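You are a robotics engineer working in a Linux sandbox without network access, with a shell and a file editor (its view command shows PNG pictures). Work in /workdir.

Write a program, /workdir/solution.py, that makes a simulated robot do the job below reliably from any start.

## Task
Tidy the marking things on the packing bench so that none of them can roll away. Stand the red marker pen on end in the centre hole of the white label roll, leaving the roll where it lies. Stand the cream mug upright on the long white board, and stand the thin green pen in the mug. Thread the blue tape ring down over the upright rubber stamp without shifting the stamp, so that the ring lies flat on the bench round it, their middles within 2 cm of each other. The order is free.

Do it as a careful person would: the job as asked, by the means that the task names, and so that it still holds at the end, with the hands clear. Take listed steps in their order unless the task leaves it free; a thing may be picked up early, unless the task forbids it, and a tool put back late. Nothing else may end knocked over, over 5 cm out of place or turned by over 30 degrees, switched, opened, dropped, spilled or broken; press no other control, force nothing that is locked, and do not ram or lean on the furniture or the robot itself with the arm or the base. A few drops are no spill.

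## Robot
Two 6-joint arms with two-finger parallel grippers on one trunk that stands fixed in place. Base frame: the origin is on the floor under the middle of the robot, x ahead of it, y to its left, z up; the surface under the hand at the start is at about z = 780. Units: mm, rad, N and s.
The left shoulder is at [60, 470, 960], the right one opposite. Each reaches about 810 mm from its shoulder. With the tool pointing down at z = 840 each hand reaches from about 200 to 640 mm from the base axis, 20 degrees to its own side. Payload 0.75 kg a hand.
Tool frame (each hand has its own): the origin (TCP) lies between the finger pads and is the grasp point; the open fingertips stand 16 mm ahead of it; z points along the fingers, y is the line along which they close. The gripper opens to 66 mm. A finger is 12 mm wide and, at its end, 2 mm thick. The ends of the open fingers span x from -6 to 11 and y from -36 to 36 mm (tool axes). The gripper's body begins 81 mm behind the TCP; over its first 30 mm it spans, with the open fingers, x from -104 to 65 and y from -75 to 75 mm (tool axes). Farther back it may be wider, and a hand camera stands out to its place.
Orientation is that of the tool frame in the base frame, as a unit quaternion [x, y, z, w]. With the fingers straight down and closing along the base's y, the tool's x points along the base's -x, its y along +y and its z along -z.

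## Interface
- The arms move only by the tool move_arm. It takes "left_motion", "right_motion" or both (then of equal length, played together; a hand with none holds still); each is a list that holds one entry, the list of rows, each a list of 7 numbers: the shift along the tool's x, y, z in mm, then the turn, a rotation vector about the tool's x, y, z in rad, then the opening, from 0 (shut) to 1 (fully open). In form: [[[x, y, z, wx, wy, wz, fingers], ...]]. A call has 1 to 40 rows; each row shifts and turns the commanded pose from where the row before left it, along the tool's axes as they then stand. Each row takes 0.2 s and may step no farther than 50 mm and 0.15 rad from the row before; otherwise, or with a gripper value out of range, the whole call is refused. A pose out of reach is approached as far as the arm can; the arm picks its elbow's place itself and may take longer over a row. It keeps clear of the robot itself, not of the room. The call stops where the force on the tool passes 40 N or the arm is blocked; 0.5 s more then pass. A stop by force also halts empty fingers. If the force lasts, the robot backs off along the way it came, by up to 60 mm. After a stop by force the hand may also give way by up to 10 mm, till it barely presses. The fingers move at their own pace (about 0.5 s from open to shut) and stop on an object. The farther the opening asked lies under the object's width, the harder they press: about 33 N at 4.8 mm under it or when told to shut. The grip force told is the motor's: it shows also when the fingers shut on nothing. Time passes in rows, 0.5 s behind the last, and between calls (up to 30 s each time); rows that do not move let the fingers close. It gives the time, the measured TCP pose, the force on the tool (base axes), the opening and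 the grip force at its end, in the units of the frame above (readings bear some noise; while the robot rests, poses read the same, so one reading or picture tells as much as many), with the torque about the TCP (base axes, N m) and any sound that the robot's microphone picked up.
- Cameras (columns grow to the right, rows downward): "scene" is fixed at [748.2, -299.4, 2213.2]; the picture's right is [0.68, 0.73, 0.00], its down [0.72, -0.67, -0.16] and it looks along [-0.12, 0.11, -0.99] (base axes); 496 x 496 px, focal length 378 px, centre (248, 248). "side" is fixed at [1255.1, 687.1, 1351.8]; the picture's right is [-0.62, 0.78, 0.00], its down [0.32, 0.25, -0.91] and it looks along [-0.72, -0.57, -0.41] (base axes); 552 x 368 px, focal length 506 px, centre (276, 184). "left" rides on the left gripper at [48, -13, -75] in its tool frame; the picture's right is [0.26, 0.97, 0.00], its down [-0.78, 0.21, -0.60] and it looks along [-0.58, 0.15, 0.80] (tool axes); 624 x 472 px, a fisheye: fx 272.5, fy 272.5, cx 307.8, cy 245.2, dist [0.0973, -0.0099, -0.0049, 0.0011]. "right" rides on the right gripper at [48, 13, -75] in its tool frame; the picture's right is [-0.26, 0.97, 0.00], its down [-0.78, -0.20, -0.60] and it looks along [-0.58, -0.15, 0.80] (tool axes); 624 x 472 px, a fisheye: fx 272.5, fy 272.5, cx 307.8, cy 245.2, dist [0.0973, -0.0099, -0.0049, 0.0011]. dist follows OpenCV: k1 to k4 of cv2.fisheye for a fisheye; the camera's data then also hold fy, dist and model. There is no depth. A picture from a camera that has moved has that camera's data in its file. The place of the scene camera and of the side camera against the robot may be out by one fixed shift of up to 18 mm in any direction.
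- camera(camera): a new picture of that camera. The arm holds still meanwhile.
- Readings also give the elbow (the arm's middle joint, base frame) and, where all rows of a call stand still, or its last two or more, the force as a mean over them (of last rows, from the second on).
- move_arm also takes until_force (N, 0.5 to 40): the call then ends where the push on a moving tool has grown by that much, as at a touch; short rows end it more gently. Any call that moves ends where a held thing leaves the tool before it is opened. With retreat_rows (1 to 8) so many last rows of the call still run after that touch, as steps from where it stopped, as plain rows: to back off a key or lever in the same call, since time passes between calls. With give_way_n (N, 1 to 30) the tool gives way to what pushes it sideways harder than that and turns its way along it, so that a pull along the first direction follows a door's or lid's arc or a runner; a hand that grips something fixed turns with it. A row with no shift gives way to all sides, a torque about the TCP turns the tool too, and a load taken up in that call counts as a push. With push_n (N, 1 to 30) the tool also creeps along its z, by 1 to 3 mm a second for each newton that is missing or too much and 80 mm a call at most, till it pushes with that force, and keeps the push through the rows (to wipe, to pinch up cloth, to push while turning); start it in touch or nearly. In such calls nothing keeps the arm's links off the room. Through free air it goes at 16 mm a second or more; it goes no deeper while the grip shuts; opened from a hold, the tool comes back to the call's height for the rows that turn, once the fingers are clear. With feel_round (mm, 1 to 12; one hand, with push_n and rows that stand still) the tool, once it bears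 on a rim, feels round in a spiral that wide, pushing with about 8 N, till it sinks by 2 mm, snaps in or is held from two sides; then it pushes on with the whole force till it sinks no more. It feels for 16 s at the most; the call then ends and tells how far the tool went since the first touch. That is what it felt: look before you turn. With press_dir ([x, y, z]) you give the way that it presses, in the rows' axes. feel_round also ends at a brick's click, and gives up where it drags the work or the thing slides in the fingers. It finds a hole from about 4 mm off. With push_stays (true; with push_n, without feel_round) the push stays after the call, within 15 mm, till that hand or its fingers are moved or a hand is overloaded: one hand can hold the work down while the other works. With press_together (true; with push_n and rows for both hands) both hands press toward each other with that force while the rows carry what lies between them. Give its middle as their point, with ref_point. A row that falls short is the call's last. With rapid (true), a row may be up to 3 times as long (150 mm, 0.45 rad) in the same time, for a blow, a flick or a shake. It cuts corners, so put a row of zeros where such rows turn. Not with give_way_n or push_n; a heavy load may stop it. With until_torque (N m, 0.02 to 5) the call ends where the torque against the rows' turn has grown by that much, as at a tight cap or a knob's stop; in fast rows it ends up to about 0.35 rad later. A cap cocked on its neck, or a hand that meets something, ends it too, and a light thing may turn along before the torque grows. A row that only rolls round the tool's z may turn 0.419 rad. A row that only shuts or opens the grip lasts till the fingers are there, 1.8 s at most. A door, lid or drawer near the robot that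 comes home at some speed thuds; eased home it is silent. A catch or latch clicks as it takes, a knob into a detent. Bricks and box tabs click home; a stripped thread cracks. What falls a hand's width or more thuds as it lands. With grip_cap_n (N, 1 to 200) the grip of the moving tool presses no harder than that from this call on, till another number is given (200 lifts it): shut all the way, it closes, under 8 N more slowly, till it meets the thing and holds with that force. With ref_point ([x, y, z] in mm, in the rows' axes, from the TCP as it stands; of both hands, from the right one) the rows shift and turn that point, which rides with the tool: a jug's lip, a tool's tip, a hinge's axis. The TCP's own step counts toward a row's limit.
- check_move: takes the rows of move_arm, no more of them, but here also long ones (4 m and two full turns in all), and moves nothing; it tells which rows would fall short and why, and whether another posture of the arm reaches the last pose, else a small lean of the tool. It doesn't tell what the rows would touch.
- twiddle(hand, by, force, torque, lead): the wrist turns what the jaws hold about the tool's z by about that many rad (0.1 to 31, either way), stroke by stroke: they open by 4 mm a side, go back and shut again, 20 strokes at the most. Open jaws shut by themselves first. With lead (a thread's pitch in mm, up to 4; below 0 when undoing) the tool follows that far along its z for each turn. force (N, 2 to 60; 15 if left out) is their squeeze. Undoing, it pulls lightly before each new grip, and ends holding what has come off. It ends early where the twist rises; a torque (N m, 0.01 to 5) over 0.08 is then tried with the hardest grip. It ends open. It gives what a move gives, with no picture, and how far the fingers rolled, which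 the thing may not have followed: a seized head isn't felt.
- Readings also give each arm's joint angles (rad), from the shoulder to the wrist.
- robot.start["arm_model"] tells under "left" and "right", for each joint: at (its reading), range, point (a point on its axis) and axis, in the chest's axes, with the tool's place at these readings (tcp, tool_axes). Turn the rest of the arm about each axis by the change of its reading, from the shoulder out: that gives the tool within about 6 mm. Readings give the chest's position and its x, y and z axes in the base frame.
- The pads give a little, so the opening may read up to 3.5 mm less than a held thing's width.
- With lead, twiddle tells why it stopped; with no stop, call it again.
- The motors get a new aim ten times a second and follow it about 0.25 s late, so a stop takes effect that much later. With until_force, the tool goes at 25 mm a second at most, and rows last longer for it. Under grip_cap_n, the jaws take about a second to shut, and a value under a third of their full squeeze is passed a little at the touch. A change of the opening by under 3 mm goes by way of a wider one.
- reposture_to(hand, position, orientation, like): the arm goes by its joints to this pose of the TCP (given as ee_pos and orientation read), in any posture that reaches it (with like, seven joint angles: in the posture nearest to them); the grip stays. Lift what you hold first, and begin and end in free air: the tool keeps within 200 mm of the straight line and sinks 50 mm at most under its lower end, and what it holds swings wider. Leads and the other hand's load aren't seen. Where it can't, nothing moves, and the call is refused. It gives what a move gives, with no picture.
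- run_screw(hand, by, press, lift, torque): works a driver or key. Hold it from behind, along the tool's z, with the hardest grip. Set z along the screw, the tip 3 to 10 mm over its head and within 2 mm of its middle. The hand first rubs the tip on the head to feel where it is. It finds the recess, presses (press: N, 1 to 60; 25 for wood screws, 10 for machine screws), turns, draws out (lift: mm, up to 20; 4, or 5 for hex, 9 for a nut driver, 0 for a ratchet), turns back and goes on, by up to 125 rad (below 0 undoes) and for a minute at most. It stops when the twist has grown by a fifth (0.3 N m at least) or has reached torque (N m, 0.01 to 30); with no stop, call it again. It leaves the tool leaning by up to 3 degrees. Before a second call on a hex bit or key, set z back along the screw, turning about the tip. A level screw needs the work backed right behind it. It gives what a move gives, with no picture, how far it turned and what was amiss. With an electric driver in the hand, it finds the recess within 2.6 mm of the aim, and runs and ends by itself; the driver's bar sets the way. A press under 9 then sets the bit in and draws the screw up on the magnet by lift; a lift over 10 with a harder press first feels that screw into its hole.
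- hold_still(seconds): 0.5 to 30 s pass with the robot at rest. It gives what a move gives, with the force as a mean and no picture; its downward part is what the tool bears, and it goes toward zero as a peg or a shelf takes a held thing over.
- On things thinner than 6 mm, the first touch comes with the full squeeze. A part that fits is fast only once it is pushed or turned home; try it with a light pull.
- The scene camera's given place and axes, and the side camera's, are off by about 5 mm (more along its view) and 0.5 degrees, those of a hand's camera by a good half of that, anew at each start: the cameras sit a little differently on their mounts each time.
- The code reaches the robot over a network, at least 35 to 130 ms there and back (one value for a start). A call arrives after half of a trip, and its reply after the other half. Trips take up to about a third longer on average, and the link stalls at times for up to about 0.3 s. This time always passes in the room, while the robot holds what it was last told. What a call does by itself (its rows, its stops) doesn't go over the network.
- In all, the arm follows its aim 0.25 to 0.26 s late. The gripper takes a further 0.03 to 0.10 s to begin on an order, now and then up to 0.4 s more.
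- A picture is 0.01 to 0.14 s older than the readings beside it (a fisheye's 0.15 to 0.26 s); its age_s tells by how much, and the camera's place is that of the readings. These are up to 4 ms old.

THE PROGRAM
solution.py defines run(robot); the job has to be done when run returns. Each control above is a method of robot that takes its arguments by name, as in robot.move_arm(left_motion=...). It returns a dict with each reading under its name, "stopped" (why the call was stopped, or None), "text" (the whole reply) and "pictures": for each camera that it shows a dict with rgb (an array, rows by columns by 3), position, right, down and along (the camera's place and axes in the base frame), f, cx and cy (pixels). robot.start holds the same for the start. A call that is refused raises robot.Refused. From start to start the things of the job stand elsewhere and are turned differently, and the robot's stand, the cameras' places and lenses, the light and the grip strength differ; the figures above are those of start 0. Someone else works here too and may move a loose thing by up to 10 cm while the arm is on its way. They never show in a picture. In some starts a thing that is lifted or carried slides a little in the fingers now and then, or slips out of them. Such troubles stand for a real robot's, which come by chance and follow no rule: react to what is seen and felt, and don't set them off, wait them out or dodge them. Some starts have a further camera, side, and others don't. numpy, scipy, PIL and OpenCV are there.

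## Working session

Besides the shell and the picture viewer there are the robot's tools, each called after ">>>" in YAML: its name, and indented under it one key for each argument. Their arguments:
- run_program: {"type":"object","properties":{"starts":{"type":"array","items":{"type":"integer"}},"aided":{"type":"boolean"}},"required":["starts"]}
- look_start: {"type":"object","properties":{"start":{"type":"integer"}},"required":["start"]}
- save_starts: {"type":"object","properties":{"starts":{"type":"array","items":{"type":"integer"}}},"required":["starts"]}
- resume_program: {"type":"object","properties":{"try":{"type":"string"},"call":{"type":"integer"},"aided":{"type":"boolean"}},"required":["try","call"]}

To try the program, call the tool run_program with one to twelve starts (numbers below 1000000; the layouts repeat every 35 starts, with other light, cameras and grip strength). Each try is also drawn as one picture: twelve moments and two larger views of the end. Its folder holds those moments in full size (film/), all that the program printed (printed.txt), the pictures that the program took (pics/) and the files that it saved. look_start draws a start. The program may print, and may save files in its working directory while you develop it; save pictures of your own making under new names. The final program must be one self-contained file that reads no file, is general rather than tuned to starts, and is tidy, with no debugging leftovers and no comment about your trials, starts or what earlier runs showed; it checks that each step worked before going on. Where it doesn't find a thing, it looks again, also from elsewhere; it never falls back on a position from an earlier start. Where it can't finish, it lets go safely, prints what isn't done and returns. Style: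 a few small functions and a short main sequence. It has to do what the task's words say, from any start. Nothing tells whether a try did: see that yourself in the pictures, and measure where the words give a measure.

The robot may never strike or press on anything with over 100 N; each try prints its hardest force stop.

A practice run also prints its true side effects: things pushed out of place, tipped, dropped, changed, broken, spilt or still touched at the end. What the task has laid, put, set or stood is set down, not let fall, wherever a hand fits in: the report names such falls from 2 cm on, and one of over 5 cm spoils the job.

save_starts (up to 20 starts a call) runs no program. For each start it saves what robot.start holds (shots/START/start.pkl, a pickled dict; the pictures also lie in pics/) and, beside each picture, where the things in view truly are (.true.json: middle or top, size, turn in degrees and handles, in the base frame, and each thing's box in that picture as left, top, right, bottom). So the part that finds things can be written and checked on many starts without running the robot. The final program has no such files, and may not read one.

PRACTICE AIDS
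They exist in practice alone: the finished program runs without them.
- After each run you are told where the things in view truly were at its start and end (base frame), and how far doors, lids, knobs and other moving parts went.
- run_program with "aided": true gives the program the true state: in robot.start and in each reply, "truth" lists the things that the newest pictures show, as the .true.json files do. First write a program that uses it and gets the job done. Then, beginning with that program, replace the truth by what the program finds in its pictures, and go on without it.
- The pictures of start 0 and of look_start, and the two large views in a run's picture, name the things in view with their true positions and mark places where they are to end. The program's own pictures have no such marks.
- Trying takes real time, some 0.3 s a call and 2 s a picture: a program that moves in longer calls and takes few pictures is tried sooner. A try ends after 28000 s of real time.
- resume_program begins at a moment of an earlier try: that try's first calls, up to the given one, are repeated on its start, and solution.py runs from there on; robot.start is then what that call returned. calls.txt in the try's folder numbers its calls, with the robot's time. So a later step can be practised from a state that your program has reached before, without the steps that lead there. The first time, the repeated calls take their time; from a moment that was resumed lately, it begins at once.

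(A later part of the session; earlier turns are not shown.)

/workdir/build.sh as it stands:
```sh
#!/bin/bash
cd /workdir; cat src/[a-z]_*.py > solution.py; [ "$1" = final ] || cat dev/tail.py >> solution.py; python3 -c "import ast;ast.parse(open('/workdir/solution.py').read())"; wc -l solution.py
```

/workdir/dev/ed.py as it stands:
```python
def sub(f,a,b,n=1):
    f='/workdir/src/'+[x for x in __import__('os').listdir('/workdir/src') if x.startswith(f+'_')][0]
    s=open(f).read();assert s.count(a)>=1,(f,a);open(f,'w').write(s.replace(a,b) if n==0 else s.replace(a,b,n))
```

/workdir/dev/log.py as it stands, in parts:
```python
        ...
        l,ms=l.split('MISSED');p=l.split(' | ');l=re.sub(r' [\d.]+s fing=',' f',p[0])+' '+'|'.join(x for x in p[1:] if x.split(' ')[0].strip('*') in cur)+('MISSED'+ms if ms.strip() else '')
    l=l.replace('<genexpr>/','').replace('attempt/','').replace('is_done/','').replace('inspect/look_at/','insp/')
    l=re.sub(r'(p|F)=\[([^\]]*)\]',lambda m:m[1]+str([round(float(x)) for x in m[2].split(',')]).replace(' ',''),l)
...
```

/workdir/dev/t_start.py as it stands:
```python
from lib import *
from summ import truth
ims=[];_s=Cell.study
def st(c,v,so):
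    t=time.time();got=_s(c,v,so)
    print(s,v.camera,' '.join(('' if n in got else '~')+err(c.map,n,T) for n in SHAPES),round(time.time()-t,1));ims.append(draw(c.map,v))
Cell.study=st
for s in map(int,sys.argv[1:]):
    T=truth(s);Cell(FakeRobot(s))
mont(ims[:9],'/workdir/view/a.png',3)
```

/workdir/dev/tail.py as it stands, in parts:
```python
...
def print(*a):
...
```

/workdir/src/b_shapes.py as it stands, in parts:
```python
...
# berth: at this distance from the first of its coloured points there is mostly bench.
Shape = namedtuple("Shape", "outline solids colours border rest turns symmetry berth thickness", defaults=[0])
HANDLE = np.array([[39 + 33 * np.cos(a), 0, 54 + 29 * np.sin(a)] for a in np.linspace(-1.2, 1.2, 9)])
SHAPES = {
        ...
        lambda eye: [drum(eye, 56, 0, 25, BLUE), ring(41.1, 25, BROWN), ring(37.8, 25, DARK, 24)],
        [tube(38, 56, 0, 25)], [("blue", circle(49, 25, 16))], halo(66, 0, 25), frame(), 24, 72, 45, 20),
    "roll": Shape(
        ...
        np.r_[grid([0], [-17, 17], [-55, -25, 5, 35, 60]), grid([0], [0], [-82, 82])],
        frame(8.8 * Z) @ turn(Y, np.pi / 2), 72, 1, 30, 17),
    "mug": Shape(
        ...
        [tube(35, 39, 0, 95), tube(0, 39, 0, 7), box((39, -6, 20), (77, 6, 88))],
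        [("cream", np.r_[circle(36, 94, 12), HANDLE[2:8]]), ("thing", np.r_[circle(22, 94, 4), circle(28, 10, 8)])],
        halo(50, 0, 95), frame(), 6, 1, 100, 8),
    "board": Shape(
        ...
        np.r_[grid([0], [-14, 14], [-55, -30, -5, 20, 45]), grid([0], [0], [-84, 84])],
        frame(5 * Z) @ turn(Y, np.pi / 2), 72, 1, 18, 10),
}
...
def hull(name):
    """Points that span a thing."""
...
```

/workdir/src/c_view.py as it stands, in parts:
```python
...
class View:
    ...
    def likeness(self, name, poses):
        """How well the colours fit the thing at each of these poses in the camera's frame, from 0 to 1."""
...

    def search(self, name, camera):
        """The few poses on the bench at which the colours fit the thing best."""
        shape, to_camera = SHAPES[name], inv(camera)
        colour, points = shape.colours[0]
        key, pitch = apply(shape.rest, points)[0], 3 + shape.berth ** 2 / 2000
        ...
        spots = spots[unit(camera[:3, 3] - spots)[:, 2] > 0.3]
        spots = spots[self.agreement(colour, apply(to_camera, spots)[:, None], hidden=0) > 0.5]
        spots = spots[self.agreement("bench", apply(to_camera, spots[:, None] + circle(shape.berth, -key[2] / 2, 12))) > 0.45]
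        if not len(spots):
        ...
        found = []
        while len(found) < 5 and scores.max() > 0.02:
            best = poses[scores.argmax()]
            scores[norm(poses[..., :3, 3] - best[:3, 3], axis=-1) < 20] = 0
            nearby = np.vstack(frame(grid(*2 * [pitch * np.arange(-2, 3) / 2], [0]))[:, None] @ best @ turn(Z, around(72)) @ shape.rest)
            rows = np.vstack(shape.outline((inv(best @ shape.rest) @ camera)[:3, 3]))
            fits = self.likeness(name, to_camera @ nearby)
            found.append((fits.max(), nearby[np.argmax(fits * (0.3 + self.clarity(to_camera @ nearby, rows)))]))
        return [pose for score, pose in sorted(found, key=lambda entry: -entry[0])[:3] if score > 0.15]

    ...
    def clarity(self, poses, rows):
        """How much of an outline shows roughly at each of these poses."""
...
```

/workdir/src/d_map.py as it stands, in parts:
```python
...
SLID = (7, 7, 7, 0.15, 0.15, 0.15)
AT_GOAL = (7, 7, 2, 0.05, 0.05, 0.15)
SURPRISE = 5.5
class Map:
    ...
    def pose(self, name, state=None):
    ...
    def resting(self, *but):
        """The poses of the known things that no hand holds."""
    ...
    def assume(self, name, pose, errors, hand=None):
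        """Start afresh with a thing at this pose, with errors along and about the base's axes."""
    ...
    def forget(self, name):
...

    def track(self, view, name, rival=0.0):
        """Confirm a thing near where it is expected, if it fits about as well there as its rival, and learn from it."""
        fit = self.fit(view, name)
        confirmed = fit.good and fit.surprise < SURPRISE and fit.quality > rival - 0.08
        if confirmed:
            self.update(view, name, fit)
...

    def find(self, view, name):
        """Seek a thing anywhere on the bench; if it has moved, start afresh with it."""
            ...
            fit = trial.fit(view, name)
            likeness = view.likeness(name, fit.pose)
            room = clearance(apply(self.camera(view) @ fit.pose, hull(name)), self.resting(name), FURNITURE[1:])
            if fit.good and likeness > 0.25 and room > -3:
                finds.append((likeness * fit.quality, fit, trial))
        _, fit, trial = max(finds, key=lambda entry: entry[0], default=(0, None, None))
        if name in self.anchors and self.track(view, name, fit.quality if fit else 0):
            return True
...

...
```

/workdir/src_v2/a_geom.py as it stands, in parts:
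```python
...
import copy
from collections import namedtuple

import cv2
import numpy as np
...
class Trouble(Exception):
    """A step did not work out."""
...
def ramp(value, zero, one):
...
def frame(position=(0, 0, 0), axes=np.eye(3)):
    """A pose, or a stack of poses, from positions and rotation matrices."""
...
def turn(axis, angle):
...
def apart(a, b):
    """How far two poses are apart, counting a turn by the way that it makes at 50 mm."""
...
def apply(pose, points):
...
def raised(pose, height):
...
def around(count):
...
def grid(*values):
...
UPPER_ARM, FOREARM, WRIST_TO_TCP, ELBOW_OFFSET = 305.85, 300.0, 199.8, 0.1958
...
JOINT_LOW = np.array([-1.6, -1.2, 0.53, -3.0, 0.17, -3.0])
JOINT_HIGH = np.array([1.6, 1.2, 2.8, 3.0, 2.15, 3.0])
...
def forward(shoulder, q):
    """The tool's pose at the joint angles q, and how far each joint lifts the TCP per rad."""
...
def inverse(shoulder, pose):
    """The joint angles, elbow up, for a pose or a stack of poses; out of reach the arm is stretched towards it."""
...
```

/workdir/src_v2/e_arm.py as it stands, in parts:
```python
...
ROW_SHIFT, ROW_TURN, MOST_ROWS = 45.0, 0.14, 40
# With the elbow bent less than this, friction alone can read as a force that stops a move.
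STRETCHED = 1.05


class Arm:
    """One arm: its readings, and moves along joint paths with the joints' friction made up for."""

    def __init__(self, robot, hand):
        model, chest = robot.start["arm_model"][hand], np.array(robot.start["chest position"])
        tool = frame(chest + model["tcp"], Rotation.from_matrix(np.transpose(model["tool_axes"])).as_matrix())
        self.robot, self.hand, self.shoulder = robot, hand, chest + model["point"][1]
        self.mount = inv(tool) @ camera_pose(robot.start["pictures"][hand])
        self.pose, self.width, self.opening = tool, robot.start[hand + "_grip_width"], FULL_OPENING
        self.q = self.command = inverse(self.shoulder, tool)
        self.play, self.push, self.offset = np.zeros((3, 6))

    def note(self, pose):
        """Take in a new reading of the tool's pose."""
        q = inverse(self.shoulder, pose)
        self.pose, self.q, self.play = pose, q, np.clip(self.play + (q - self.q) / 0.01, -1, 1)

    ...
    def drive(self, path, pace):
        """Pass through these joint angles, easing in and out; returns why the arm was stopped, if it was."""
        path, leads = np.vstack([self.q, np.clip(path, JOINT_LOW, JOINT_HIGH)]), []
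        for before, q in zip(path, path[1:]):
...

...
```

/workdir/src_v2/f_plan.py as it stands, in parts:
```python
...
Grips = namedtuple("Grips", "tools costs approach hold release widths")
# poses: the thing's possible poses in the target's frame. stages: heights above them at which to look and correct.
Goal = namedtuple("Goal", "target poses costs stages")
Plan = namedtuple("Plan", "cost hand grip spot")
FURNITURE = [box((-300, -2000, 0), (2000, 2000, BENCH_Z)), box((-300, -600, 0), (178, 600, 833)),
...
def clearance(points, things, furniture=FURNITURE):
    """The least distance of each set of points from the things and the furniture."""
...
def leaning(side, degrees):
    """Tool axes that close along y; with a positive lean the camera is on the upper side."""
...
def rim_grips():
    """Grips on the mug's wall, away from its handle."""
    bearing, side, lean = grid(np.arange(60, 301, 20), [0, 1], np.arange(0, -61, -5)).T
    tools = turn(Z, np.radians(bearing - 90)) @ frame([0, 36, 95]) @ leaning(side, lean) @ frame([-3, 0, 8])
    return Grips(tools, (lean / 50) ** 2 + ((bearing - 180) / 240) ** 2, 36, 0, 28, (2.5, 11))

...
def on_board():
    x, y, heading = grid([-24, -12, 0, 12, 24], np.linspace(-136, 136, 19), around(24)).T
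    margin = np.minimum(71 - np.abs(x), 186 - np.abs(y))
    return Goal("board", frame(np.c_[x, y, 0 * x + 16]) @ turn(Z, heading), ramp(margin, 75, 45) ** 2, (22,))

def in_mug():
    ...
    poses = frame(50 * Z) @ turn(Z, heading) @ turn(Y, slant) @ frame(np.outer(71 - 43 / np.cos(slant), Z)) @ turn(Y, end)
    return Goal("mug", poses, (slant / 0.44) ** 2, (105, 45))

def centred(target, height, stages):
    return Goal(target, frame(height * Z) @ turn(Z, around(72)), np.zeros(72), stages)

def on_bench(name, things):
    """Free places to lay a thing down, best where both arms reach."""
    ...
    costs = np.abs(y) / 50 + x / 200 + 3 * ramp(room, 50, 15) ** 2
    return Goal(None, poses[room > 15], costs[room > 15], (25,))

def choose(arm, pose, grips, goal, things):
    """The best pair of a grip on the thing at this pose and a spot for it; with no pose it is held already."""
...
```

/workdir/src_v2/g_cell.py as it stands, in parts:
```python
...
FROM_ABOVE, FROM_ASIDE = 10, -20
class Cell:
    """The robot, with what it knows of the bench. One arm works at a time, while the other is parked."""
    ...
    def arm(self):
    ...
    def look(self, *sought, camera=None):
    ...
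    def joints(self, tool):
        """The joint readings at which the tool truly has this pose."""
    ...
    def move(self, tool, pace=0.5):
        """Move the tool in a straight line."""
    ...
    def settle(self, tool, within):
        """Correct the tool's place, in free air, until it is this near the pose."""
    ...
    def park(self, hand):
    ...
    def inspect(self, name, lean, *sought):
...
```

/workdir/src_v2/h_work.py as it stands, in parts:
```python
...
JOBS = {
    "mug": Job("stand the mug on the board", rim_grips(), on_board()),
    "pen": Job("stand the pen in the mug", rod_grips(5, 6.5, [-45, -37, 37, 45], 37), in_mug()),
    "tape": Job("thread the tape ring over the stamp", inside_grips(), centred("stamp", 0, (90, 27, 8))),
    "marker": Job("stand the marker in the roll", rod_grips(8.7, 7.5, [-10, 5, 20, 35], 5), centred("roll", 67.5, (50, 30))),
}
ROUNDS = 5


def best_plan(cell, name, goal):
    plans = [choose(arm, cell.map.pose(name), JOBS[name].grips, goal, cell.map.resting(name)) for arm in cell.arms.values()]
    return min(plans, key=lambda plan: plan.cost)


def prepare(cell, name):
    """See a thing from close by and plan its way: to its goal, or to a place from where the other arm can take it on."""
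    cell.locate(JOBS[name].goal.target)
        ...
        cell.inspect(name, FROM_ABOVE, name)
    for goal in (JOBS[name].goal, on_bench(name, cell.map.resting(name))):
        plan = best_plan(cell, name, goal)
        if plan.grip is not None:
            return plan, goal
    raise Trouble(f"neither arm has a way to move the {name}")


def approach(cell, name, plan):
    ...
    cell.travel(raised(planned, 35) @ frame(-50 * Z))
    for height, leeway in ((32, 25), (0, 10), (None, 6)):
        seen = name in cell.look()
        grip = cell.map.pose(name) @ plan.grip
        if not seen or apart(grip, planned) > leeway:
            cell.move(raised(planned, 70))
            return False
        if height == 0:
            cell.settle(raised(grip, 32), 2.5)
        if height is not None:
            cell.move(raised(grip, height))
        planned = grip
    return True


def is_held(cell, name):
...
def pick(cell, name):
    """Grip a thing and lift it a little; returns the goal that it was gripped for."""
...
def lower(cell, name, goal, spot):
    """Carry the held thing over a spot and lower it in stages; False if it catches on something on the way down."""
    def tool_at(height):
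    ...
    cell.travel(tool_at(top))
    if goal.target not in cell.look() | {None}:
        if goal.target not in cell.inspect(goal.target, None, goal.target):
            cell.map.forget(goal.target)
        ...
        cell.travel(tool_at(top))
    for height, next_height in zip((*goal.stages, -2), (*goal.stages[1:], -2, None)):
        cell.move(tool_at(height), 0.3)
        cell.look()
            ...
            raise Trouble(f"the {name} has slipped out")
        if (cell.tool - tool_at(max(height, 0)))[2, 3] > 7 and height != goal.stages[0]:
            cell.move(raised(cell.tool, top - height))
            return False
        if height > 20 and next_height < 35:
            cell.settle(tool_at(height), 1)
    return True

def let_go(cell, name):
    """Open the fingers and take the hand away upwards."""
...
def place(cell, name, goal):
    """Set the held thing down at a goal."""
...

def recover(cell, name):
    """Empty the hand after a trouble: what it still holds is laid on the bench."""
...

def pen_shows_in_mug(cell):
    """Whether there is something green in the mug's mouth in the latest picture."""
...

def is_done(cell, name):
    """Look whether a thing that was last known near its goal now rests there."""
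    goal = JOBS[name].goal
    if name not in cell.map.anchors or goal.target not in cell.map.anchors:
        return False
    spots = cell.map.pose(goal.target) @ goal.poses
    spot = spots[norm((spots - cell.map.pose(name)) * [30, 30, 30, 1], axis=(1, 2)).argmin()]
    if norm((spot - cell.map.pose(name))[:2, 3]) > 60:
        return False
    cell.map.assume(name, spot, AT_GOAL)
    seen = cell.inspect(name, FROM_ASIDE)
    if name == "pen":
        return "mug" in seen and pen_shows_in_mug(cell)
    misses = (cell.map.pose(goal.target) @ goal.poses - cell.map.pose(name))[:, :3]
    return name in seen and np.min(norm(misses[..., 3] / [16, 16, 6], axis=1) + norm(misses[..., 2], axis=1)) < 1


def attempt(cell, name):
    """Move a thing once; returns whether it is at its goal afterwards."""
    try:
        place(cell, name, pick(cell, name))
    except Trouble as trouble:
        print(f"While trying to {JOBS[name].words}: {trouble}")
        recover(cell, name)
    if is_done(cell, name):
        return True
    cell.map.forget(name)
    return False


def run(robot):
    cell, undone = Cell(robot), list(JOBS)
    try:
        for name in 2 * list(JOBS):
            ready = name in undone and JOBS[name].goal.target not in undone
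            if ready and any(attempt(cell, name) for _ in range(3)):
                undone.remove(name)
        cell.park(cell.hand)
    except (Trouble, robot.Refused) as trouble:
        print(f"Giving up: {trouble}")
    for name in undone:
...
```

```bash
cd /workdir/dev && cat > /tmp/e.py <<'E'
from ed import sub
import re
# shapes
sub('b','symmetry berth thickness", defaults=[0])','symmetry berth")')
sub('b','frame(), 24, 72, 45, 20),','frame(), 24, 72, 45),')
sub('b','72, 1, 30, 17),','72, 1, 30),')
sub('b','6, 1, 100, 8),','6, 1, 100),')
sub('b','72, 1, 18, 10),','72, 1, 18),')
sub('b','np.linspace(-1.2, 1.2, 9)])','np.linspace(-1.2, 1.2, 13)])')
sub('b','HANDLE[2:8]','HANDLE[3:12]')
# search
sub('c','''        while len(found) < 5 and scores.max() > 0.02:
            best = poses[scores.argmax()]
            scores[norm(poses[..., :3, 3] - best[:3, 3], axis=-1) < 20] = 0''','''        while len(found) < 12 and scores.max() > 0.02:
            best = poses[scores.argmax()]
            scores[norm(poses[..., :3, 3] - best[:3, 3], axis=-1) < 15 + shape.berth / 4] = 0''')
sub('c','''            fits = self.likeness(name, to_camera @ nearby)
            found.append((fits.max(), nearby[np.argmax(fits * (0.3 + self.clarity(to_camera @ nearby, rows)))]))
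        return [pose for score, pose in sorted(found, key=lambda entry: -entry[0])[:3] if score > 0.15]''','''            fits = self.likeness(name, to_camera @ nearby) * (0.1 + self.clarity(to_camera @ nearby, rows)) ** 2
            found.append((fits.max(), nearby[fits.argmax()]))
        return [pose for score, pose in sorted(found, key=lambda entry: -entry[0])[:3] if score > 0.02]''')
sub('c','-key[2] / 2, 12))) > 0.45]','-key[2] / 2, 12))) > 0.35]')
sub('d','rival - 0.08','rival - 0.04')
# arm
sub('e','''# With the elbow bent less than this, friction alone can read as a force that stops a move.
STRETCHED = 1.05
''','''# With the elbow bent less than this, friction alone can read as a force that stops a move.
STRETCHED = 1.25


def arched(shoulder, path):
    """The path of joint angles, raised so that in the stretched arm shoulder and elbow first both lift, then both lower.

    Their friction then cancels in the force reading; turning against each other, they would trip the force stop.
    """
    path, far = path.copy(), np.flatnonzero(maximum_filter1d(path[:, 2] < STRETCHED, 3))
    if len(far) > 2:
        knots = far[0], (far[0] + far[-1]) // 2, far[-1]
        corners = np.transpose([path[far[0]], path[far].min(axis=0) - 0.004, path[far[-1]]])
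        for i in range(far[0] + 1, far[-1]):
            tool = forward(shoulder, path[i])[0]
            path[i, 1:3] = np.minimum(path[i], [np.interp(i, knots, joint) for joint in corners])[1:3]
            wrist = forward(shoulder, path[i])[0] @ frame(-WRIST_TO_TCP * Z)
            path[i] = inverse(shoulder, frame(wrist[:3, 3], tool[:3, :3]) @ frame(WRIST_TO_TCP * Z))
    return np.unwrap(path, axis=0)
''')
sub('e','''        path, leads = np.vstack([self.q, np.clip(path, JOINT_LOW, JOINT_HIGH)]), []''','''        path, leads = arched(self.shoulder, np.vstack([self.q, np.clip(path, JOINT_LOW, JOINT_HIGH)])), []''')
# plans
sub('f','''    """Grips on the mug's wall, away from its handle."""''','''    """Grips on the mug's wall, away from its handle; leaning fingers hold the curved wall only by their very ends."""''')
sub('f','''    tools = turn(Z, np.radians(bearing - 90)) @ frame([0, 36, 95]) @ leaning(side, lean) @ frame([-3, 0, 8])''',
'''    tools = turn(Z, np.radians(bearing - 90)) @ raised(frame(36 * Y), 89.5 - lean / 8) @ leaning(side, lean) @ frame(-3 * X)''')
sub('f','''# poses: the thing's possible poses in the target's frame. stages: heights above them at which to look and correct.
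Goal = namedtuple("Goal", "target poses costs stages")''','''# poses: the thing's possible poses in the target's frame. stages: heights above them at which to look and correct.
# leeway: how nearly the pose has to be met.
Goal = namedtuple("Goal", "target poses costs stages leeway")''')
sub('f','''    x, y, heading = grid([-24, -12, 0, 12, 24], np.linspace(-136, 136, 19), around(24)).T
    margin = np.minimum(71 - np.abs(x), 186 - np.abs(y))
    return Goal("board", frame(np.c_[x, y, 0 * x + 16]) @ turn(Z, heading), ramp(margin, 75, 45) ** 2, (22,))''','''    x, y, heading = grid([-30, -20, -10, 0, 10, 20, 30], np.linspace(-136, 136, 17), around(24)).T
    margin = np.minimum(71 - np.abs(x), 186 - np.abs(y))
    return Goal("board", frame(np.c_[x, y, 0 * x + 16]) @ turn(Z, heading), 3 * ramp(margin, 75, 40) ** 3, (22,), 8)''')
sub('f','(105, 45))','(105, 45), 5)')
sub('f','np.zeros(72), stages)','np.zeros(72), stages, 1)')
sub('f','costs[room > 15], (25,))','costs[room > 15], (25,), 4)')
E
PYTHONPATH=. python3 /tmp/e.py; (timeout 550 python3 t_plan.py mug,pen $(seq 0 19) > /tmp/p1.txt &  timeout 550 python3 t_start.py $(seq 0 19) > /tmp/p2.txt; wait); cat /tmp/p1.txt /tmp/p2.txt
```

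```text
0 mug l  1.4 p[444. 391. 877.] lean-45 q3 2.13 c 214.0 109.0 -> p[589.  53. 893.] lean-45 [-0.55  0.84  1.   -0.65  0.72  0.97] [   0. -119.] c 81.0 113.0 1.2s
0 pen l  1.6 p[286. -47. 795.] lean-15 q3 1.31 c 33.0 23.0 -> p[617.  79. 920.] lean75 [-0.42  0.84  1.24 -1.76  0.71 -1.1 ] [0. 0.] c 20.0 35.0 0.3s
1 mug l  1.0 p[314. 473. 876.] lean-35 q3 2.29 c 93.0 105.0 -> p[679. 313. 892.] lean-35 [-0.33  0.74  1.12  0.39  0.76 -0.68] [  0. 119.] c 79.0 128.0 0.6s
1 pen l  0.6 p[313.  89. 793.] lean25 q3 1.28 c 81.0 33.0 -> p[678. 284. 920.] lean-65 [-0.05  0.81  1.17 -1.32  0.93  1.78] [0. 0.] c 20.0 65.0 0.6s
2 mug l  3.2 p[324. 266. 880.] lean-60 q3 2.21 c 124.0 84.0 -> p[745. 235. 896.] lean-60 [-0.44  0.96  0.92  1.01  0.49 -1.2 ] [  10. -102.] c 86.0 85.0 1.1s
2 pen l  1.3 p[320.  35. 793.] lean15 q3 1.27 c 16.0 23.0 -> p[730. 198. 917.] lean-80 [-0.53  0.96  1.07  1.95  0.61 -2.13] [ 2. -2.] c 13.0 48.0 0.2s
3 mug l  0.5 p[347. 385. 872.] lean-15 q3 2.12 c 153.0 154.0 -> p[569. 225. 888.] lean-15 [-0.38  0.7   1.11 -0.21  1.17  0.93] [  0. 119.] c 76.0 154.0 0.3s
3 pen l  2.4 p[368. -45. 795.] lean-30 q3 0.87 c 19.0 28.0 -> p[601. 250. 924.] lean60 [-0.1   0.72  1.27 -1.16  1.16 -1.3 ] [0. 0.] c 28.0 73.0 0.1s
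4 mug l  0.8 p[430. 417. 875.] lean-30 q3 2.15 c 88.0 130.0 -> p[650. 274. 891.] lean-30 [-0.24  0.72  1.12 -0.33  0.86  0.67] [   0. -119.] c 78.0 132.0 0.8s
4 pen l  2.0 p[244.  27. 795.] lean-10 q3 1.68 c 12.0 30.0 -> p[674. 303. 911.] lean70 [-0.51  0.78  1.32  1.53  0.9   1.16] [-1. -5.] c 13.0 47.0 1.5s
5 mug l  1.5 p[381. 411. 876.] lean-40 q3 2.22 c 167.0 117.0 -> p[723. 319. 892.] lean-40 [-0.25  0.83  0.99  0.14  0.63 -0.21] [   0. -119.] c 80.0 117.0 1.0s
5 pen l  1.5 p[252. -24. 794.] lean10 q3 1.29 c 39.0 22.0 -> p[715. 286. 917.] lean-75 [-0.08  0.84  1.24 -1.76  0.72  2.05] [2. 1.] c 15.0 53.0 1.8s
6 mug l  1.2 p[446. 386. 877.] lean-45 q3 1.98 c 127.0 97.0 -> p[657. 186. 893.] lean-45 [-0.58  0.81  1.06  0.71  0.75 -1.09] [   0. -119.] c 81.0 110.0 1.2s
6 pen l  0.9 p[320.  70. 793.] lean20 q3 1.82 c 13.0 34.0 -> p[651. 150. 919.] lean-70 [-0.7   0.82  1.21  1.55  0.74 -1.88] [0. 0.] c 18.0 37.0 0.2s
7 mug l  1.8 p[584. 462. 877.] lean-45 q3 1.34 c 114.0 104.0 -> p[722. 293. 893.] lean-45 [-0.18  0.85  0.99 -0.51  0.63  0.73] [-10. 119.] c 81.0 110.0 1.1s
7 pen l  1.6 p[305.  92. 795.] lean-15 q3 1.89 c 70.0 28.0 -> p[733. 331. 920.] lean75 [-0.01  0.87  1.18 -1.7   0.73 -1.15] [0. 0.] c 20.0 52.0 0.8s
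8 mug l  1.3 p[385. 323. 877.] lean-45 q3 2.26 c 139.0 109.0 -> p[694. 251. 893.] lean-45 [-0.22  0.83  1.03 -0.65  0.7   0.97] [   0. -119.] c 81.0 109.0 1.0s
8 pen l  2.0 p[235.  98. 794.] lean5 q3 1.9 c 12.0 32.0 -> p[721. 275. 915.] lean-75 [-0.11  0.86  1.21 -1.77  0.68  2.04] [ 2. -4.] c 13.0 47.0 1.7s
9 mug l  3.7 p[328. 409. 880.] lean-60 q3 2.2 c 107.0 62.0 -> p[690.  91. 896.] lean-60 [-0.47  0.97  0.88 -0.83  0.38  0.95] [10. 17.] c 86.0 88.0 1.3s
9 pen l  1.7 p[258.  46. 794.] lean10 q3 1.72 c 39.0 25.0 -> p[693. 119. 921.] lean-90 [-0.66  1.01  1.07  2.23  0.75 -2.38] [-3.  4.] c 15.0 57.0 0.3s
10 mug l  1.0 p[473. 407. 876.] lean-35 q3 1.88 c 176.0 125.0 -> p[675. 252. 892.] lean-35 [-0.35  0.76  1.09  0.07  0.68 -0.11] [   0. -119.] c 79.0 125.0 0.9s
10 pen l  1.7 p[252.  65. 795.] lean-10 q3 1.83 c 21.0 30.0 -> p[653. 216. 919.] lean80 [-0.64  0.8   1.38  1.85  0.92  0.93] [0. 0.] c 16.0 47.0 1.5s
11 mug l  1.3 p[379. 281. 876.] lean-40 q3 2.02 c 116.0 99.0 -> p[640. 133. 892.] lean-40 [-0.48  0.8   1.04 -0.26  0.63  0.39] [   0. -119.] c 80.0 117.0 1.0s
11 pen r RELAY 2.3 p[ 304. -233.  793.] lean20 q3 2.08 c 83.0 29.0 -> p[287. -69. 793.] lean20 [0.92 0.56 1.75 0.48 0.75 1.62] [265. -30.] c 22.0 46.0 0.4s
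11 pen l  1.8 p[246.   3. 795.] lean-15 q3 1.65 c 12.0 23.0 -> p[658. 161. 912.] lean70 [-0.69  0.85  1.18  1.53  0.78  1.27] [ 2. -2.] c 15.0 56.0 1.0s
12 mug l  0.5 p[367. 346. 873.] lean-20 q3 2.26 c 121.0 133.0 -> p[570. 176. 889.] lean-20 [-0.46  0.71  1.11 -0.22  1.04  0.67] [   0. -119.] c 76.0 147.0 0.6s
12 pen l  3.6 p[263. -83. 795.] lean-20 q3 0.88 c 42.0 16.0 -> p[598. 206. 921.] lean70 [-0.16  0.76  1.32 -1.4   1.12 -1.16] [0. 0.] c 24.0 32.0 0.6s
13 mug l  0.7 p[368. 443. 875.] lean-30 q3 2.15 c 160.0 132.0 -> p[644. 268. 891.] lean-30 [-0.42  0.72  1.12  0.35  0.87 -0.73] [  0. 119.] c 78.0 133.0 0.7s
13 pen l  0.7 p[308.  94. 793.] lean20 q3 1.89 c 27.0 36.0 -> p[640. 228. 919.] lean-70 [-0.67  0.82  1.2   1.41  1.06 -1.91] [0. 0.] c 18.0 62.0 0.2s
14 mug l  0.7 p[518. 403. 875.] lean-30 q3 1.79 c 111.0 132.0 -> p[664. 273. 891.] lean-30 [-0.32  0.74  1.1   0.    0.78 -0.  ] [   0. -102.] c 78.0 132.0 0.7s
14 pen l  0.8 p[311.  -7. 793.] lean15 q3 1.36 c 24.0 23.0 -> p[643. 235. 918.] lean-75 [-0.68  0.89  1.15  1.47  1.16 -1.97] [0. 0.] c 16.0 38.0 0.2s
15 mug l  0.8 p[492. 427. 875.] lean-30 q3 1.86 c 132.0 132.0 -> p[641. 222. 891.] lean-30 [-0.34  0.75  1.07 -0.27  0.85  0.54] [   0. -119.] c 78.0 134.0 0.9s
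15 pen l  1.6 p[285. -31. 795.] lean-15 q3 1.37 c 50.0 23.0 -> p[660. 248. 912.] lean70 [-0.62  0.84  1.2   1.44  1.    1.23] [-0. -2.] c 15.0 52.0 1.1s
16 mug l  1.1 p[504. 219. 876.] lean-35 q3 1.58 c 79.0 125.0 -> p[635. 140. 892.] lean-35 [-0.54  0.8   1.    0.11  0.73 -0.18] [  0. 119.] c 79.0 125.0 0.9s
16 pen l  0.6 p[301.  51. 793.] lean20 q3 1.76 c 17.0 38.0 -> p[610. 107. 919.] lean-70 [-0.81  0.82  1.22  1.51  0.84 -1.89] [0. 0.] c 18.0 43.0 0.2s
17 mug l  2.4 p[360. 425. 879.] lean-55 q3 2.17 c 152.0 92.0 -> p[727. 221. 895.] lean-55 [-0.26  0.9   0.97 -0.8   0.48  0.98] [-10. 119.] c 84.0 94.0 1.4s
17 pen l  1.9 p[318.  27. 794.] lean10 q3 1.12 c 9.0 33.0 -> p[740. 248. 917.] lean-80 [-0.49  0.97  1.05  1.84  0.7  -2.06] [0. 0.] c 12.0 56.0 1.5s
18 mug l  1.5 p[434. 430. 877.] lean-45 q3 1.87 c 140.0 102.0 -> p[694. 234. 893.] lean-45 [-0.46  0.84  1.01  0.61  0.68 -0.89] [-10. 119.] c 81.0 114.0 1.1s
18 pen l  1.0 p[289. -21. 793.] lean15 q3 1.23 c 37.0 23.0 -> p[686. 196. 918.] lean-75 [-0.63  0.91  1.11  1.61  0.84 -1.94] [0. 0.] c 16.0 59.0 0.2s
19 mug l  2.8 p[349. 508. 880.] lean-60 q3 2.32 c 129.0 84.0 -> p[682. 123. 896.] lean-60 [-0.64  0.94  0.95  1.09  0.58 -1.34] [10. 68.] c 86.0 84.0 1.5s
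19 pen l  1.4 p[351.  26. 794.] lean10 q3 1.09 c 36.0 33.0 -> p[663.  88. 923.] lean-85 [-0.74  0.98  1.07  1.98  0.76 -2.18] [ 2. -1.] c 17.0 31.0 1.8s
0 scene tape:3,9 roll:8,5 stamp:5,7,-2d marker:12,6,-1d mug:10,1,-2d board:4,2,-1d pen:8,8,-0d 5.9
0 left tape:-3,4 roll:-2,1 stamp:-3,2,-0d marker:-0,2,-0d mug:1,3,-2d board:-2,0,-0d pen:-2,3,0d 7.0
0 right tape:-1,-2 roll:-0,-1 stamp:-1,-2,-0d marker:1,0,-0d ~mug:2,0,-2d board:0,-2,-0d pen:-0,0,0d 7.2
1 scene tape:8,8 roll:9,5 stamp:? marker:9,2,-1d mug:10,4,-2d board:6,3,0d pen:8,5,0d 5.5
1 left ~tape:2,-2 roll:1,-4 stamp:? marker:-1,-5,-0d mug:1,-3,-1d board:-2,-3,0d pen:-0,-4,0d 7.8
1 right tape:1,-4 ~roll:0,-4 stamp:? ~marker:-1,-6,-0d ~mug:1,-4,-1d ~board:-3,-3,0d ~pen:-1,-5,0d 5.8
2 scene tape:8,-10 roll:8,-12 stamp:7,-9,1d marker:10,-13,-0d mug:7,-11,2d board:6,-9,0d pen:11,-12,-2d 6.6
2 left ~tape:0,-13 roll:-0,-12 stamp:2,-14,1d marker:-1,-13,0d mug:-3,-10,2d board:1,-9,1d pen:1,-13,-0d 7.6
2 right tape:7,-3 roll:6,-3 stamp:8,-3,1d marker:5,-4,0d mug:4,-2,2d board:8,2,1d pen:8,-4,-0d 6.4
3 scene tape:19,22 roll:20,19 stamp:17,24,-1d marker:23,20,0d mug:22,19,3d board:19,18,-0d ~pen:MISSING 5.6
3 left tape:12,1 roll:10,1 stamp:10,4,1d marker:12,1,1d mug:10,-0,-0d board:8,1,0d pen:10,3,1d 7.2
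3 right tape:9,-2 ~roll:7,-2 stamp:8,-1,1d marker:9,-2,1d mug:7,-3,-1d ~board:5,-1,1d pen:7,-0,1d 7.2
4 scene tape:9,-5 roll:12,-7 stamp:? marker:16,-8,-1d mug:14,-6,-8d board:13,-9,-1d pen:12,-5,-1d 5.4
4 left tape:-2,-5 roll:-1,-12 stamp:? marker:0,-12,-1d mug:-1,-11,-8d board:-1,-12,-0d pen:-1,-10,-0d 6.2
4 right ~tape:-2,-5 ~roll:-1,-12 ~stamp:? ~marker:0,-12,-1d ~mug:-1,-11,-8d ~board:-1,-12,-0d ~pen:-1,-10,-0d 2.9
5 scene tape:-5,2 roll:-0,0 stamp:-4,-1,-0d marker:0,1,-1d mug:3,1,-90d board:-0,-3,-1d pen:-1,3,-0d 4.8
5 left ~tape:-1,-1 roll:4,-1 ~stamp:0,-3,-0d marker:5,-0,-1d mug:7,-1,-93d board:5,-5,-0d pen:1,0,-0d 5.1
5 right tape:0,-0 roll:4,0 stamp:2,-1,-0d marker:4,1,-1d mug:7,1,-93d board:5,-4,-0d pen:1,2,-0d 6.7
6 scene tape:13,3 roll:11,2 stamp:12,2,3d marker:9,2,1d mug:8,3,1d board:9,7,1d pen:12,2,1d 4.8
6 left ~tape:5,2 roll:2,3 stamp:3,0,1d marker:-2,3,1d mug:-1,5,1d board:2,7,1d pen:3,3,0d 7.8
6 right tape:3,0 roll:-0,2 stamp:1,-0,1d marker:-3,2,1d ~mug:-2,4,1d ~board:0,6,1d pen:1,2,0d 6.3
7 scene tape:5,-3 roll:5,-5 stamp:5,-4,0d marker:6,-6,-1d mug:5,-6,1d board:5,-7,-0d pen:5,-2,1d 4.6
7 left tape:3,-4 roll:4,-4 stamp:4,-4,0d marker:5,-5,-0d mug:4,-4,1d board:4,-5,-0d pen:4,-2,1d 6.1
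7 right tape:4,-5 ~roll:4,-5 stamp:3,-5,0d marker:4,-5,-0d ~mug:3,-4,1d board:3,-5,-0d pen:3,-3,1d 6.0
8 scene tape:-4,-17 roll:-3,-18 stamp:-3,-16,1d ~marker:MISSING mug:-2,-17,-2d board:-3,-16,1d pen:-2,-19,1d 4.5
8 left ~tape:-1,-9 roll:0,-9 stamp:0,-10,0d marker:1,-7,-0d mug:2,-8,-2d board:-0,-11,1d pen:2,-10,-0d 6.5
8 right tape:2,-6 roll:3,-6 stamp:2,-7,0d marker:2,-6,-0d mug:4,-6,-2d board:1,-8,1d pen:4,-7,0d 5.5
9 scene tape:10,-3 roll:12,-5 stamp:10,-3,0d marker:13,-4,-2d mug:13,-6,-7d board:10,-7,-0d pen:11,-4,-0d 4.7
9 left tape:5,-10 roll:4,-7 stamp:4,-8,0d marker:6,-5,-0d mug:4,-7,-0d board:4,-8,-0d pen:3,-8,0d 6.5
9 right tape:6,-5 roll:6,-4 stamp:6,-4,0d marker:7,-3,-0d ~mug:5,-4,-0d board:6,-4,-0d pen:5,-5,1d 6.6
10 scene tape:17,-17 roll:17,-18 stamp:18,-18,-0d marker:20,-20,-1d mug:17,-20,1d board:17,-19,0d pen:19,-16,0d 5.0
10 left tape:7,-1 roll:7,-0 stamp:7,-1,0d marker:8,0,-0d mug:7,1,2d board:7,-0,0d pen:6,2,-0d 8.0
10 right tape:3,-2 roll:4,-2 stamp:3,-2,0d marker:6,-1,-0d mug:5,0,2d board:4,-2,0d pen:4,0,-0d 6.6
11 scene tape:-17,-6 roll:-13,-6 stamp:-17,-6,-1d marker:-13,-5,-1d mug:-12,-6,-0d board:-13,-8,-0d pen:-14,-7,-0d 4.7
11 left ~tape:-13,-10 roll:-8,-9 stamp:-11,-11,-0d marker:-8,-6,-1d mug:-5,-8,-0d board:-8,-14,-0d ~pen:-10,-10,-1d 5.6
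11 right tape:-3,-2 roll:-0,-1 stamp:-3,-2,-0d marker:-0,-1,-1d mug:2,-1,0d board:-0,-5,-0d pen:-2,-1,-1d 7.7
12 scene tape:-10,3 roll:-7,1 stamp:-8,2,0d marker:-5,2,-0d mug:-7,3,-2d board:-8,1,-0d ~pen:MISSING 5.8
12 left ~tape:-3,-5 roll:0,-7 stamp:-0,-8,1d marker:2,-4,-0d mug:3,-5,1d board:-0,-9,-0d pen:-2,-6,-0d 5.6
12 right tape:-0,-5 roll:2,-4 stamp:1,-4,0d marker:5,-1,-0d mug:5,-2,1d board:2,-6,-0d pen:-0,-2,-0d 7.3
13 scene tape:11,12 roll:9,10 stamp:10,9,-2d ~marker:MISSING mug:7,9,-0d board:9,10,1d pen:11,11,0d 6.9
13 left ~tape:9,-7 roll:7,-9 stamp:9,-10,0d marker:7,-8,0d mug:5,-9,-1d board:5,-6,1d pen:9,-9,0d 7.6
13 right tape:8,-5 roll:7,-5 stamp:8,-5,0d marker:7,-4,-0d mug:7,-4,-1d board:6,-3,1d pen:9,-4,-0d 6.7
14 scene tape:4,-3 roll:7,-5 stamp:6,-2,-1d ~marker:MISSING mug:8,-5,166d board:7,-6,-1d pen:6,-3,-0d 4.2
14 left ~tape:-3,-1 roll:-0,-2 stamp:-2,-2,-0d marker:-1,0,0d mug:3,-0,167d board:2,-2,-1d pen:-3,-2,0d 5.6
14 right tape:1,-1 roll:1,-0 stamp:1,-1,0d marker:0,1,0d ~mug:4,1,167d board:4,-1,-0d pen:-1,-1,0d 6.6
15 scene tape:12,-3 roll:10,-5 stamp:10,-4,5d marker:10,-8,0d mug:6,-5,-0d board:7,-2,0d pen:13,-5,1d 6.4
15 left tape:5,2 roll:2,0 stamp:4,1,2d marker:0,-1,1d mug:-2,3,-0d board:3,5,-0d pen:3,0,1d 8.9
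15 right tape:6,2 roll:2,1 stamp:4,2,2d marker:0,-1,1d ~mug:-1,3,-0d board:4,5,-0d pen:4,1,1d 7.6
16 scene tape:5,5 roll:7,3 stamp:6,5,1d marker:12,4,-1d mug:8,3,1d board:6,0,-1d pen:6,3,-0d 6.3
16 left tape:-0,2 roll:1,1 stamp:0,1,0d marker:3,1,-0d mug:2,1,1d board:-1,-1,-0d pen:-1,-0,-0d 7.9
16 right tape:-2,2 roll:-1,2 stamp:-1,2,0d marker:1,2,-1d ~mug:0,2,1d board:-2,0,-0d pen:-2,1,-0d 7.4
17 scene tape:-2,-13 roll:-5,-14 stamp:-4,-8,2d marker:-5,-18,-1d mug:-7,-16,-2d board:-7,-10,1d ~pen:MISSING 4.2
17 left ~tape:5,-0 roll:5,1 stamp:5,0,1d marker:4,0,-0d mug:5,2,-3d board:3,1,0d pen:5,-1,-0d 6.7
17 right tape:0,-1 roll:1,-1 stamp:0,-2,1d marker:1,-1,-1d mug:3,-0,-3d board:1,-2,0d pen:2,-3,-0d 5.3
18 scene tape:-0,-17 roll:-2,-18 stamp:-2,-17,4d marker:-1,-20,-0d mug:-4,-17,-102d board:-3,-15,1d pen:-3,-19,1d 5.1
18 left ~tape:3,-12 roll:1,-11 stamp:3,-13,1d marker:1,-10,1d mug:0,-8,-8d board:3,-11,1d pen:0,-13,1d 5.2
18 right tape:5,-7 roll:4,-5 stamp:4,-6,1d marker:4,-4,1d ~mug:4,-2,-8d board:6,-5,1d pen:2,-6,1d 5.6
19 scene tape:5,4 roll:6,2 stamp:4,4,3d marker:5,2,-0d mug:6,2,2d board:4,3,-0d pen:8,2,1d 4.3
19 left ~tape:2,-1 roll:2,-3 ~stamp:1,-1,3d marker:0,-3,1d mug:-0,-3,-1d board:-0,-1,0d ~pen:4,-3,1d 5.1
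19 right tape:1,-1 ~roll:2,-1 stamp:1,-1,0d marker:0,-0,0d ~mug:1,-1,-1d board:1,-0,0d pen:3,-1,0d 6.6
```

```bash
cd /workdir/dev && cat > /tmp/e.py <<'E'
from ed import sub
sub('d','''    def track(self, view, name, rival=0.0):
        """Confirm a thing near where it is expected, if it fits about as well there as its rival, and learn from it."""
        fit = self.fit(view, name)
        confirmed = fit.good and fit.surprise < SURPRISE and fit.quality > rival - 0.04
''','''    def track(self, view, name, rival=None):
        """Confirm a thing near where it is expected, unless a rival fit is clearly better, and learn from it."""
        fit = self.fit(view, name)
        beaten = rival and rival.quality > fit.quality and view.merit(name, rival) > 1.1 * view.merit(name, fit)
        confirmed = fit.good and fit.surprise < SURPRISE and not beaten
''')
sub('d','''            likeness = view.likeness(name, fit.pose)
''','')
sub('d','''            if fit.good and likeness > 0.25 and room > -3:
                finds.append((likeness * fit.quality, fit, trial))
        _, fit, trial = max(finds, key=lambda entry: entry[0], default=(0, None, None))
        if name in self.anchors and self.track(view, name, fit.quality if fit else 0):''','''            if fit.good and view.merit(name, fit) > 0.18 and room > -3:
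                finds.append((fit, trial))
        fit, trial = max(finds, key=lambda find: view.merit(name, find[0]), default=(None, None))
        if name in self.anchors and self.track(view, name, fit):''')
sub('c','''    def search(self, name, camera):''','''    def merit(self, name, fit):
        return fit.quality * self.likeness(name, fit.pose)

    def search(self, name, camera):''')
sub('h','''ROUNDS = 5
''','')
sub('h','''def best_plan(cell, name, goal):
    plans = [choose(arm, cell.map.pose(name), JOBS[name].grips, goal, cell.map.resting(name)) for arm in cell.arms.values()]
    return min(plans, key=lambda plan: plan.cost)
''','''def best_plan(cell, name, pose, goal):
    plans = [choose(arm, pose, JOBS[name].grips, goal, cell.map.resting(name)) for arm in cell.arms.values()]
    return min(plans, key=lambda plan: plan.cost)


def stopover(cell, name):
    """Places on the bench, rated also by how well a thing can be taken on from there to its goal."""
    bench = on_bench(name, cell.map.resting(name))
    some = np.argsort(bench.costs, kind="stable")[:250:5]
    onward = [best_plan(cell, name, pose, JOBS[name].goal).cost for pose in bench.poses[some]]
    return bench._replace(poses=bench.poses[some], costs=bench.costs[some] + onward)
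''')
sub('h','''    """See a thing from close by and plan its way: to its goal, or to a place from where the other arm can take it on."""''','''    """See a thing from close by and plan its way: to its goal, or to a place where it can be gripped anew."""''')
sub('h','''    for goal in (JOBS[name].goal, on_bench(name, cell.map.resting(name))):
        plan = best_plan(cell, name, goal)
        if plan.grip is not None:
            return plan, goal
    raise Trouble(f"neither arm has a way to move the {name}")
''','''    goal = JOBS[name].goal
    plan = best_plan(cell, name, cell.map.pose(name), goal)
    if plan.grip is None:
        goal = stopover(cell, name)
        plan = best_plan(cell, name, cell.map.pose(name), goal)
    if plan.grip is None:
        raise Trouble(f"neither arm has a way to move the {name}")
    return plan, goal
''')
sub('h','''    for height, leeway in ((32, 25), (0, 10), (None, 6)):
        seen = name in cell.look()
        grip = cell.map.pose(name) @ plan.grip
        if not seen or apart(grip, planned) > leeway:
            cell.move(raised(planned, 70))
            return False
        if height == 0:
            cell.settle(raised(grip, 32), 2.5)
        if height is not None:
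            cell.move(raised(grip, height))
        planned = grip
    return True
''','''    for leeway, within in ((25, 8), (10, 2.5)):
        if name not in cell.look() or apart(cell.map.pose(name) @ plan.grip, planned) > leeway:
            cell.move(raised(planned, 70))
            return False
        planned = cell.map.pose(name) @ plan.grip
        cell.settle(raised(planned, 32), within)
    cell.move(planned)
    if (cell.tool - planned)[2, 3] > 2.5:
        cell.move(raised(cell.tool, (planned - cell.tool)[2, 3]))
    cell.look()
    return True
''')
sub('h','''    if goal.target not in cell.look() | {None}:
''','''    seen = cell.look() | {None}
    if goal.target not in seen and goal.leeway > 4:
        seen = cell.look(camera="scene")
    if goal.target not in seen:
''')
sub('h','''    for height, next_height in zip((*goal.stages, -2), (*goal.stages[1:], -2, None)):
''','''    for height in (*goal.stages, -1.5 - goal.leeway / 2):
''')
sub('h','''[2, 3] > 7 and height''','''[2, 3] > 6 + goal.leeway and height''')
sub('h','''        if height > 20 and next_height < 35:
            cell.settle(tool_at(height), 1)
''','''        if height > 20:
            cell.settle(tool_at(height), goal.leeway)
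''')
s=open('/workdir/src/h_work.py').read()
a,b=s.index('def recover'),s.index('def pen_shows')
s=s[:a]+'''def empty_hand(cell, name):
    """Lay what the hand still holds on a free place of the bench or, failing that, straight down."""
    if is_held(cell, name):
        try:
            cell.move(raised(cell.tool, 40))
            return place(cell, name, on_bench(name, cell.map.resting()))
        except Trouble:
            if is_held(cell, name):
                drops = np.arange(0, 400, 2)
                gaps = clearance(apply(raised(cell.map.pose(name), -drops), hull(name)), cell.map.resting())
                cell.arm.drive([cell.joints(raised(cell.tool, -drops[np.argmax(gaps < 0)]))], 0.3)
    if cell.arm.opening == JOBS[name].grips.hold:
        let_go(cell, name)


'''+s[b:]
a=s.index('def is_done')
s=s[:a]+'''def is_done(cell, name):
    """Look whether a thing that was last known near its goal now rests there; if it is not seen, it is forgotten."""
    goal = JOBS[name].goal
    if name not in cell.map.anchors or goal.target not in cell.map.anchors:
        return False
    spots = cell.map.pose(goal.target) @ goal.poses
    spot = spots[norm((spots - cell.map.pose(name)) * [30, 30, 30, 1], axis=(1, 2)).argmin()]
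    if norm((spot - cell.map.pose(name))[:2, 3]) > 45:
        return False
    for lean, errors in ((FROM_ASIDE, AT_GOAL), (2 * FROM_ASIDE, SLID)):
        cell.map.assume(name, spot, errors)
        seen = cell.inspect(name, lean)
        if name == "pen" and "mug" in seen and pen_shows_in_mug(cell):
            return True
        if name != "pen" and name in seen:
            misses = (cell.map.pose(goal.target) @ goal.poses - cell.map.pose(name))[:, :3]
            return np.min(norm(misses[..., 3] / [16, 16, 6], axis=1) + norm(misses[..., 2], axis=1)) < 1
    cell.map.forget(name)
    return False


def attempt(cell, name):
    """Move a thing once; returns whether it is at its goal afterwards."""
    for step in (lambda: place(cell, name, pick(cell, name)), lambda: empty_hand(cell, name), lambda: is_done(cell, name)):
        try:
            if step():
                return True
        except (Trouble, cell.robot.Refused) as trouble:
            print(f"While trying to {JOBS[name].words}: {trouble}")
    return False


def run(robot):
    cell, undone = Cell(robot), list(JOBS)
    for name in 2 * list(JOBS):
        ready = name in undone and JOBS[name].goal.target not in undone
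        if ready and any(attempt(cell, name) for _ in range(3)):
            undone.remove(name)
    for name in undone:
        print(f"Not done: {JOBS[name].words}")
    with suppress(Trouble):
        cell.park(cell.hand)
'''
open('/workdir/src/h_work.py','w').write(s)
sub('a','from collections import namedtuple\n','from collections import namedtuple\nfrom contextlib import suppress\n')
E
PYTHONPATH=. python3 /tmp/e.py; cd ..; ./build.sh; sed -i "s#l=l.replace('<genexpr>/','')#l=l.replace('<lambda>/','').replace('<genexpr>/','')#" dev/log.py
```

```text
1225 solution.py
```

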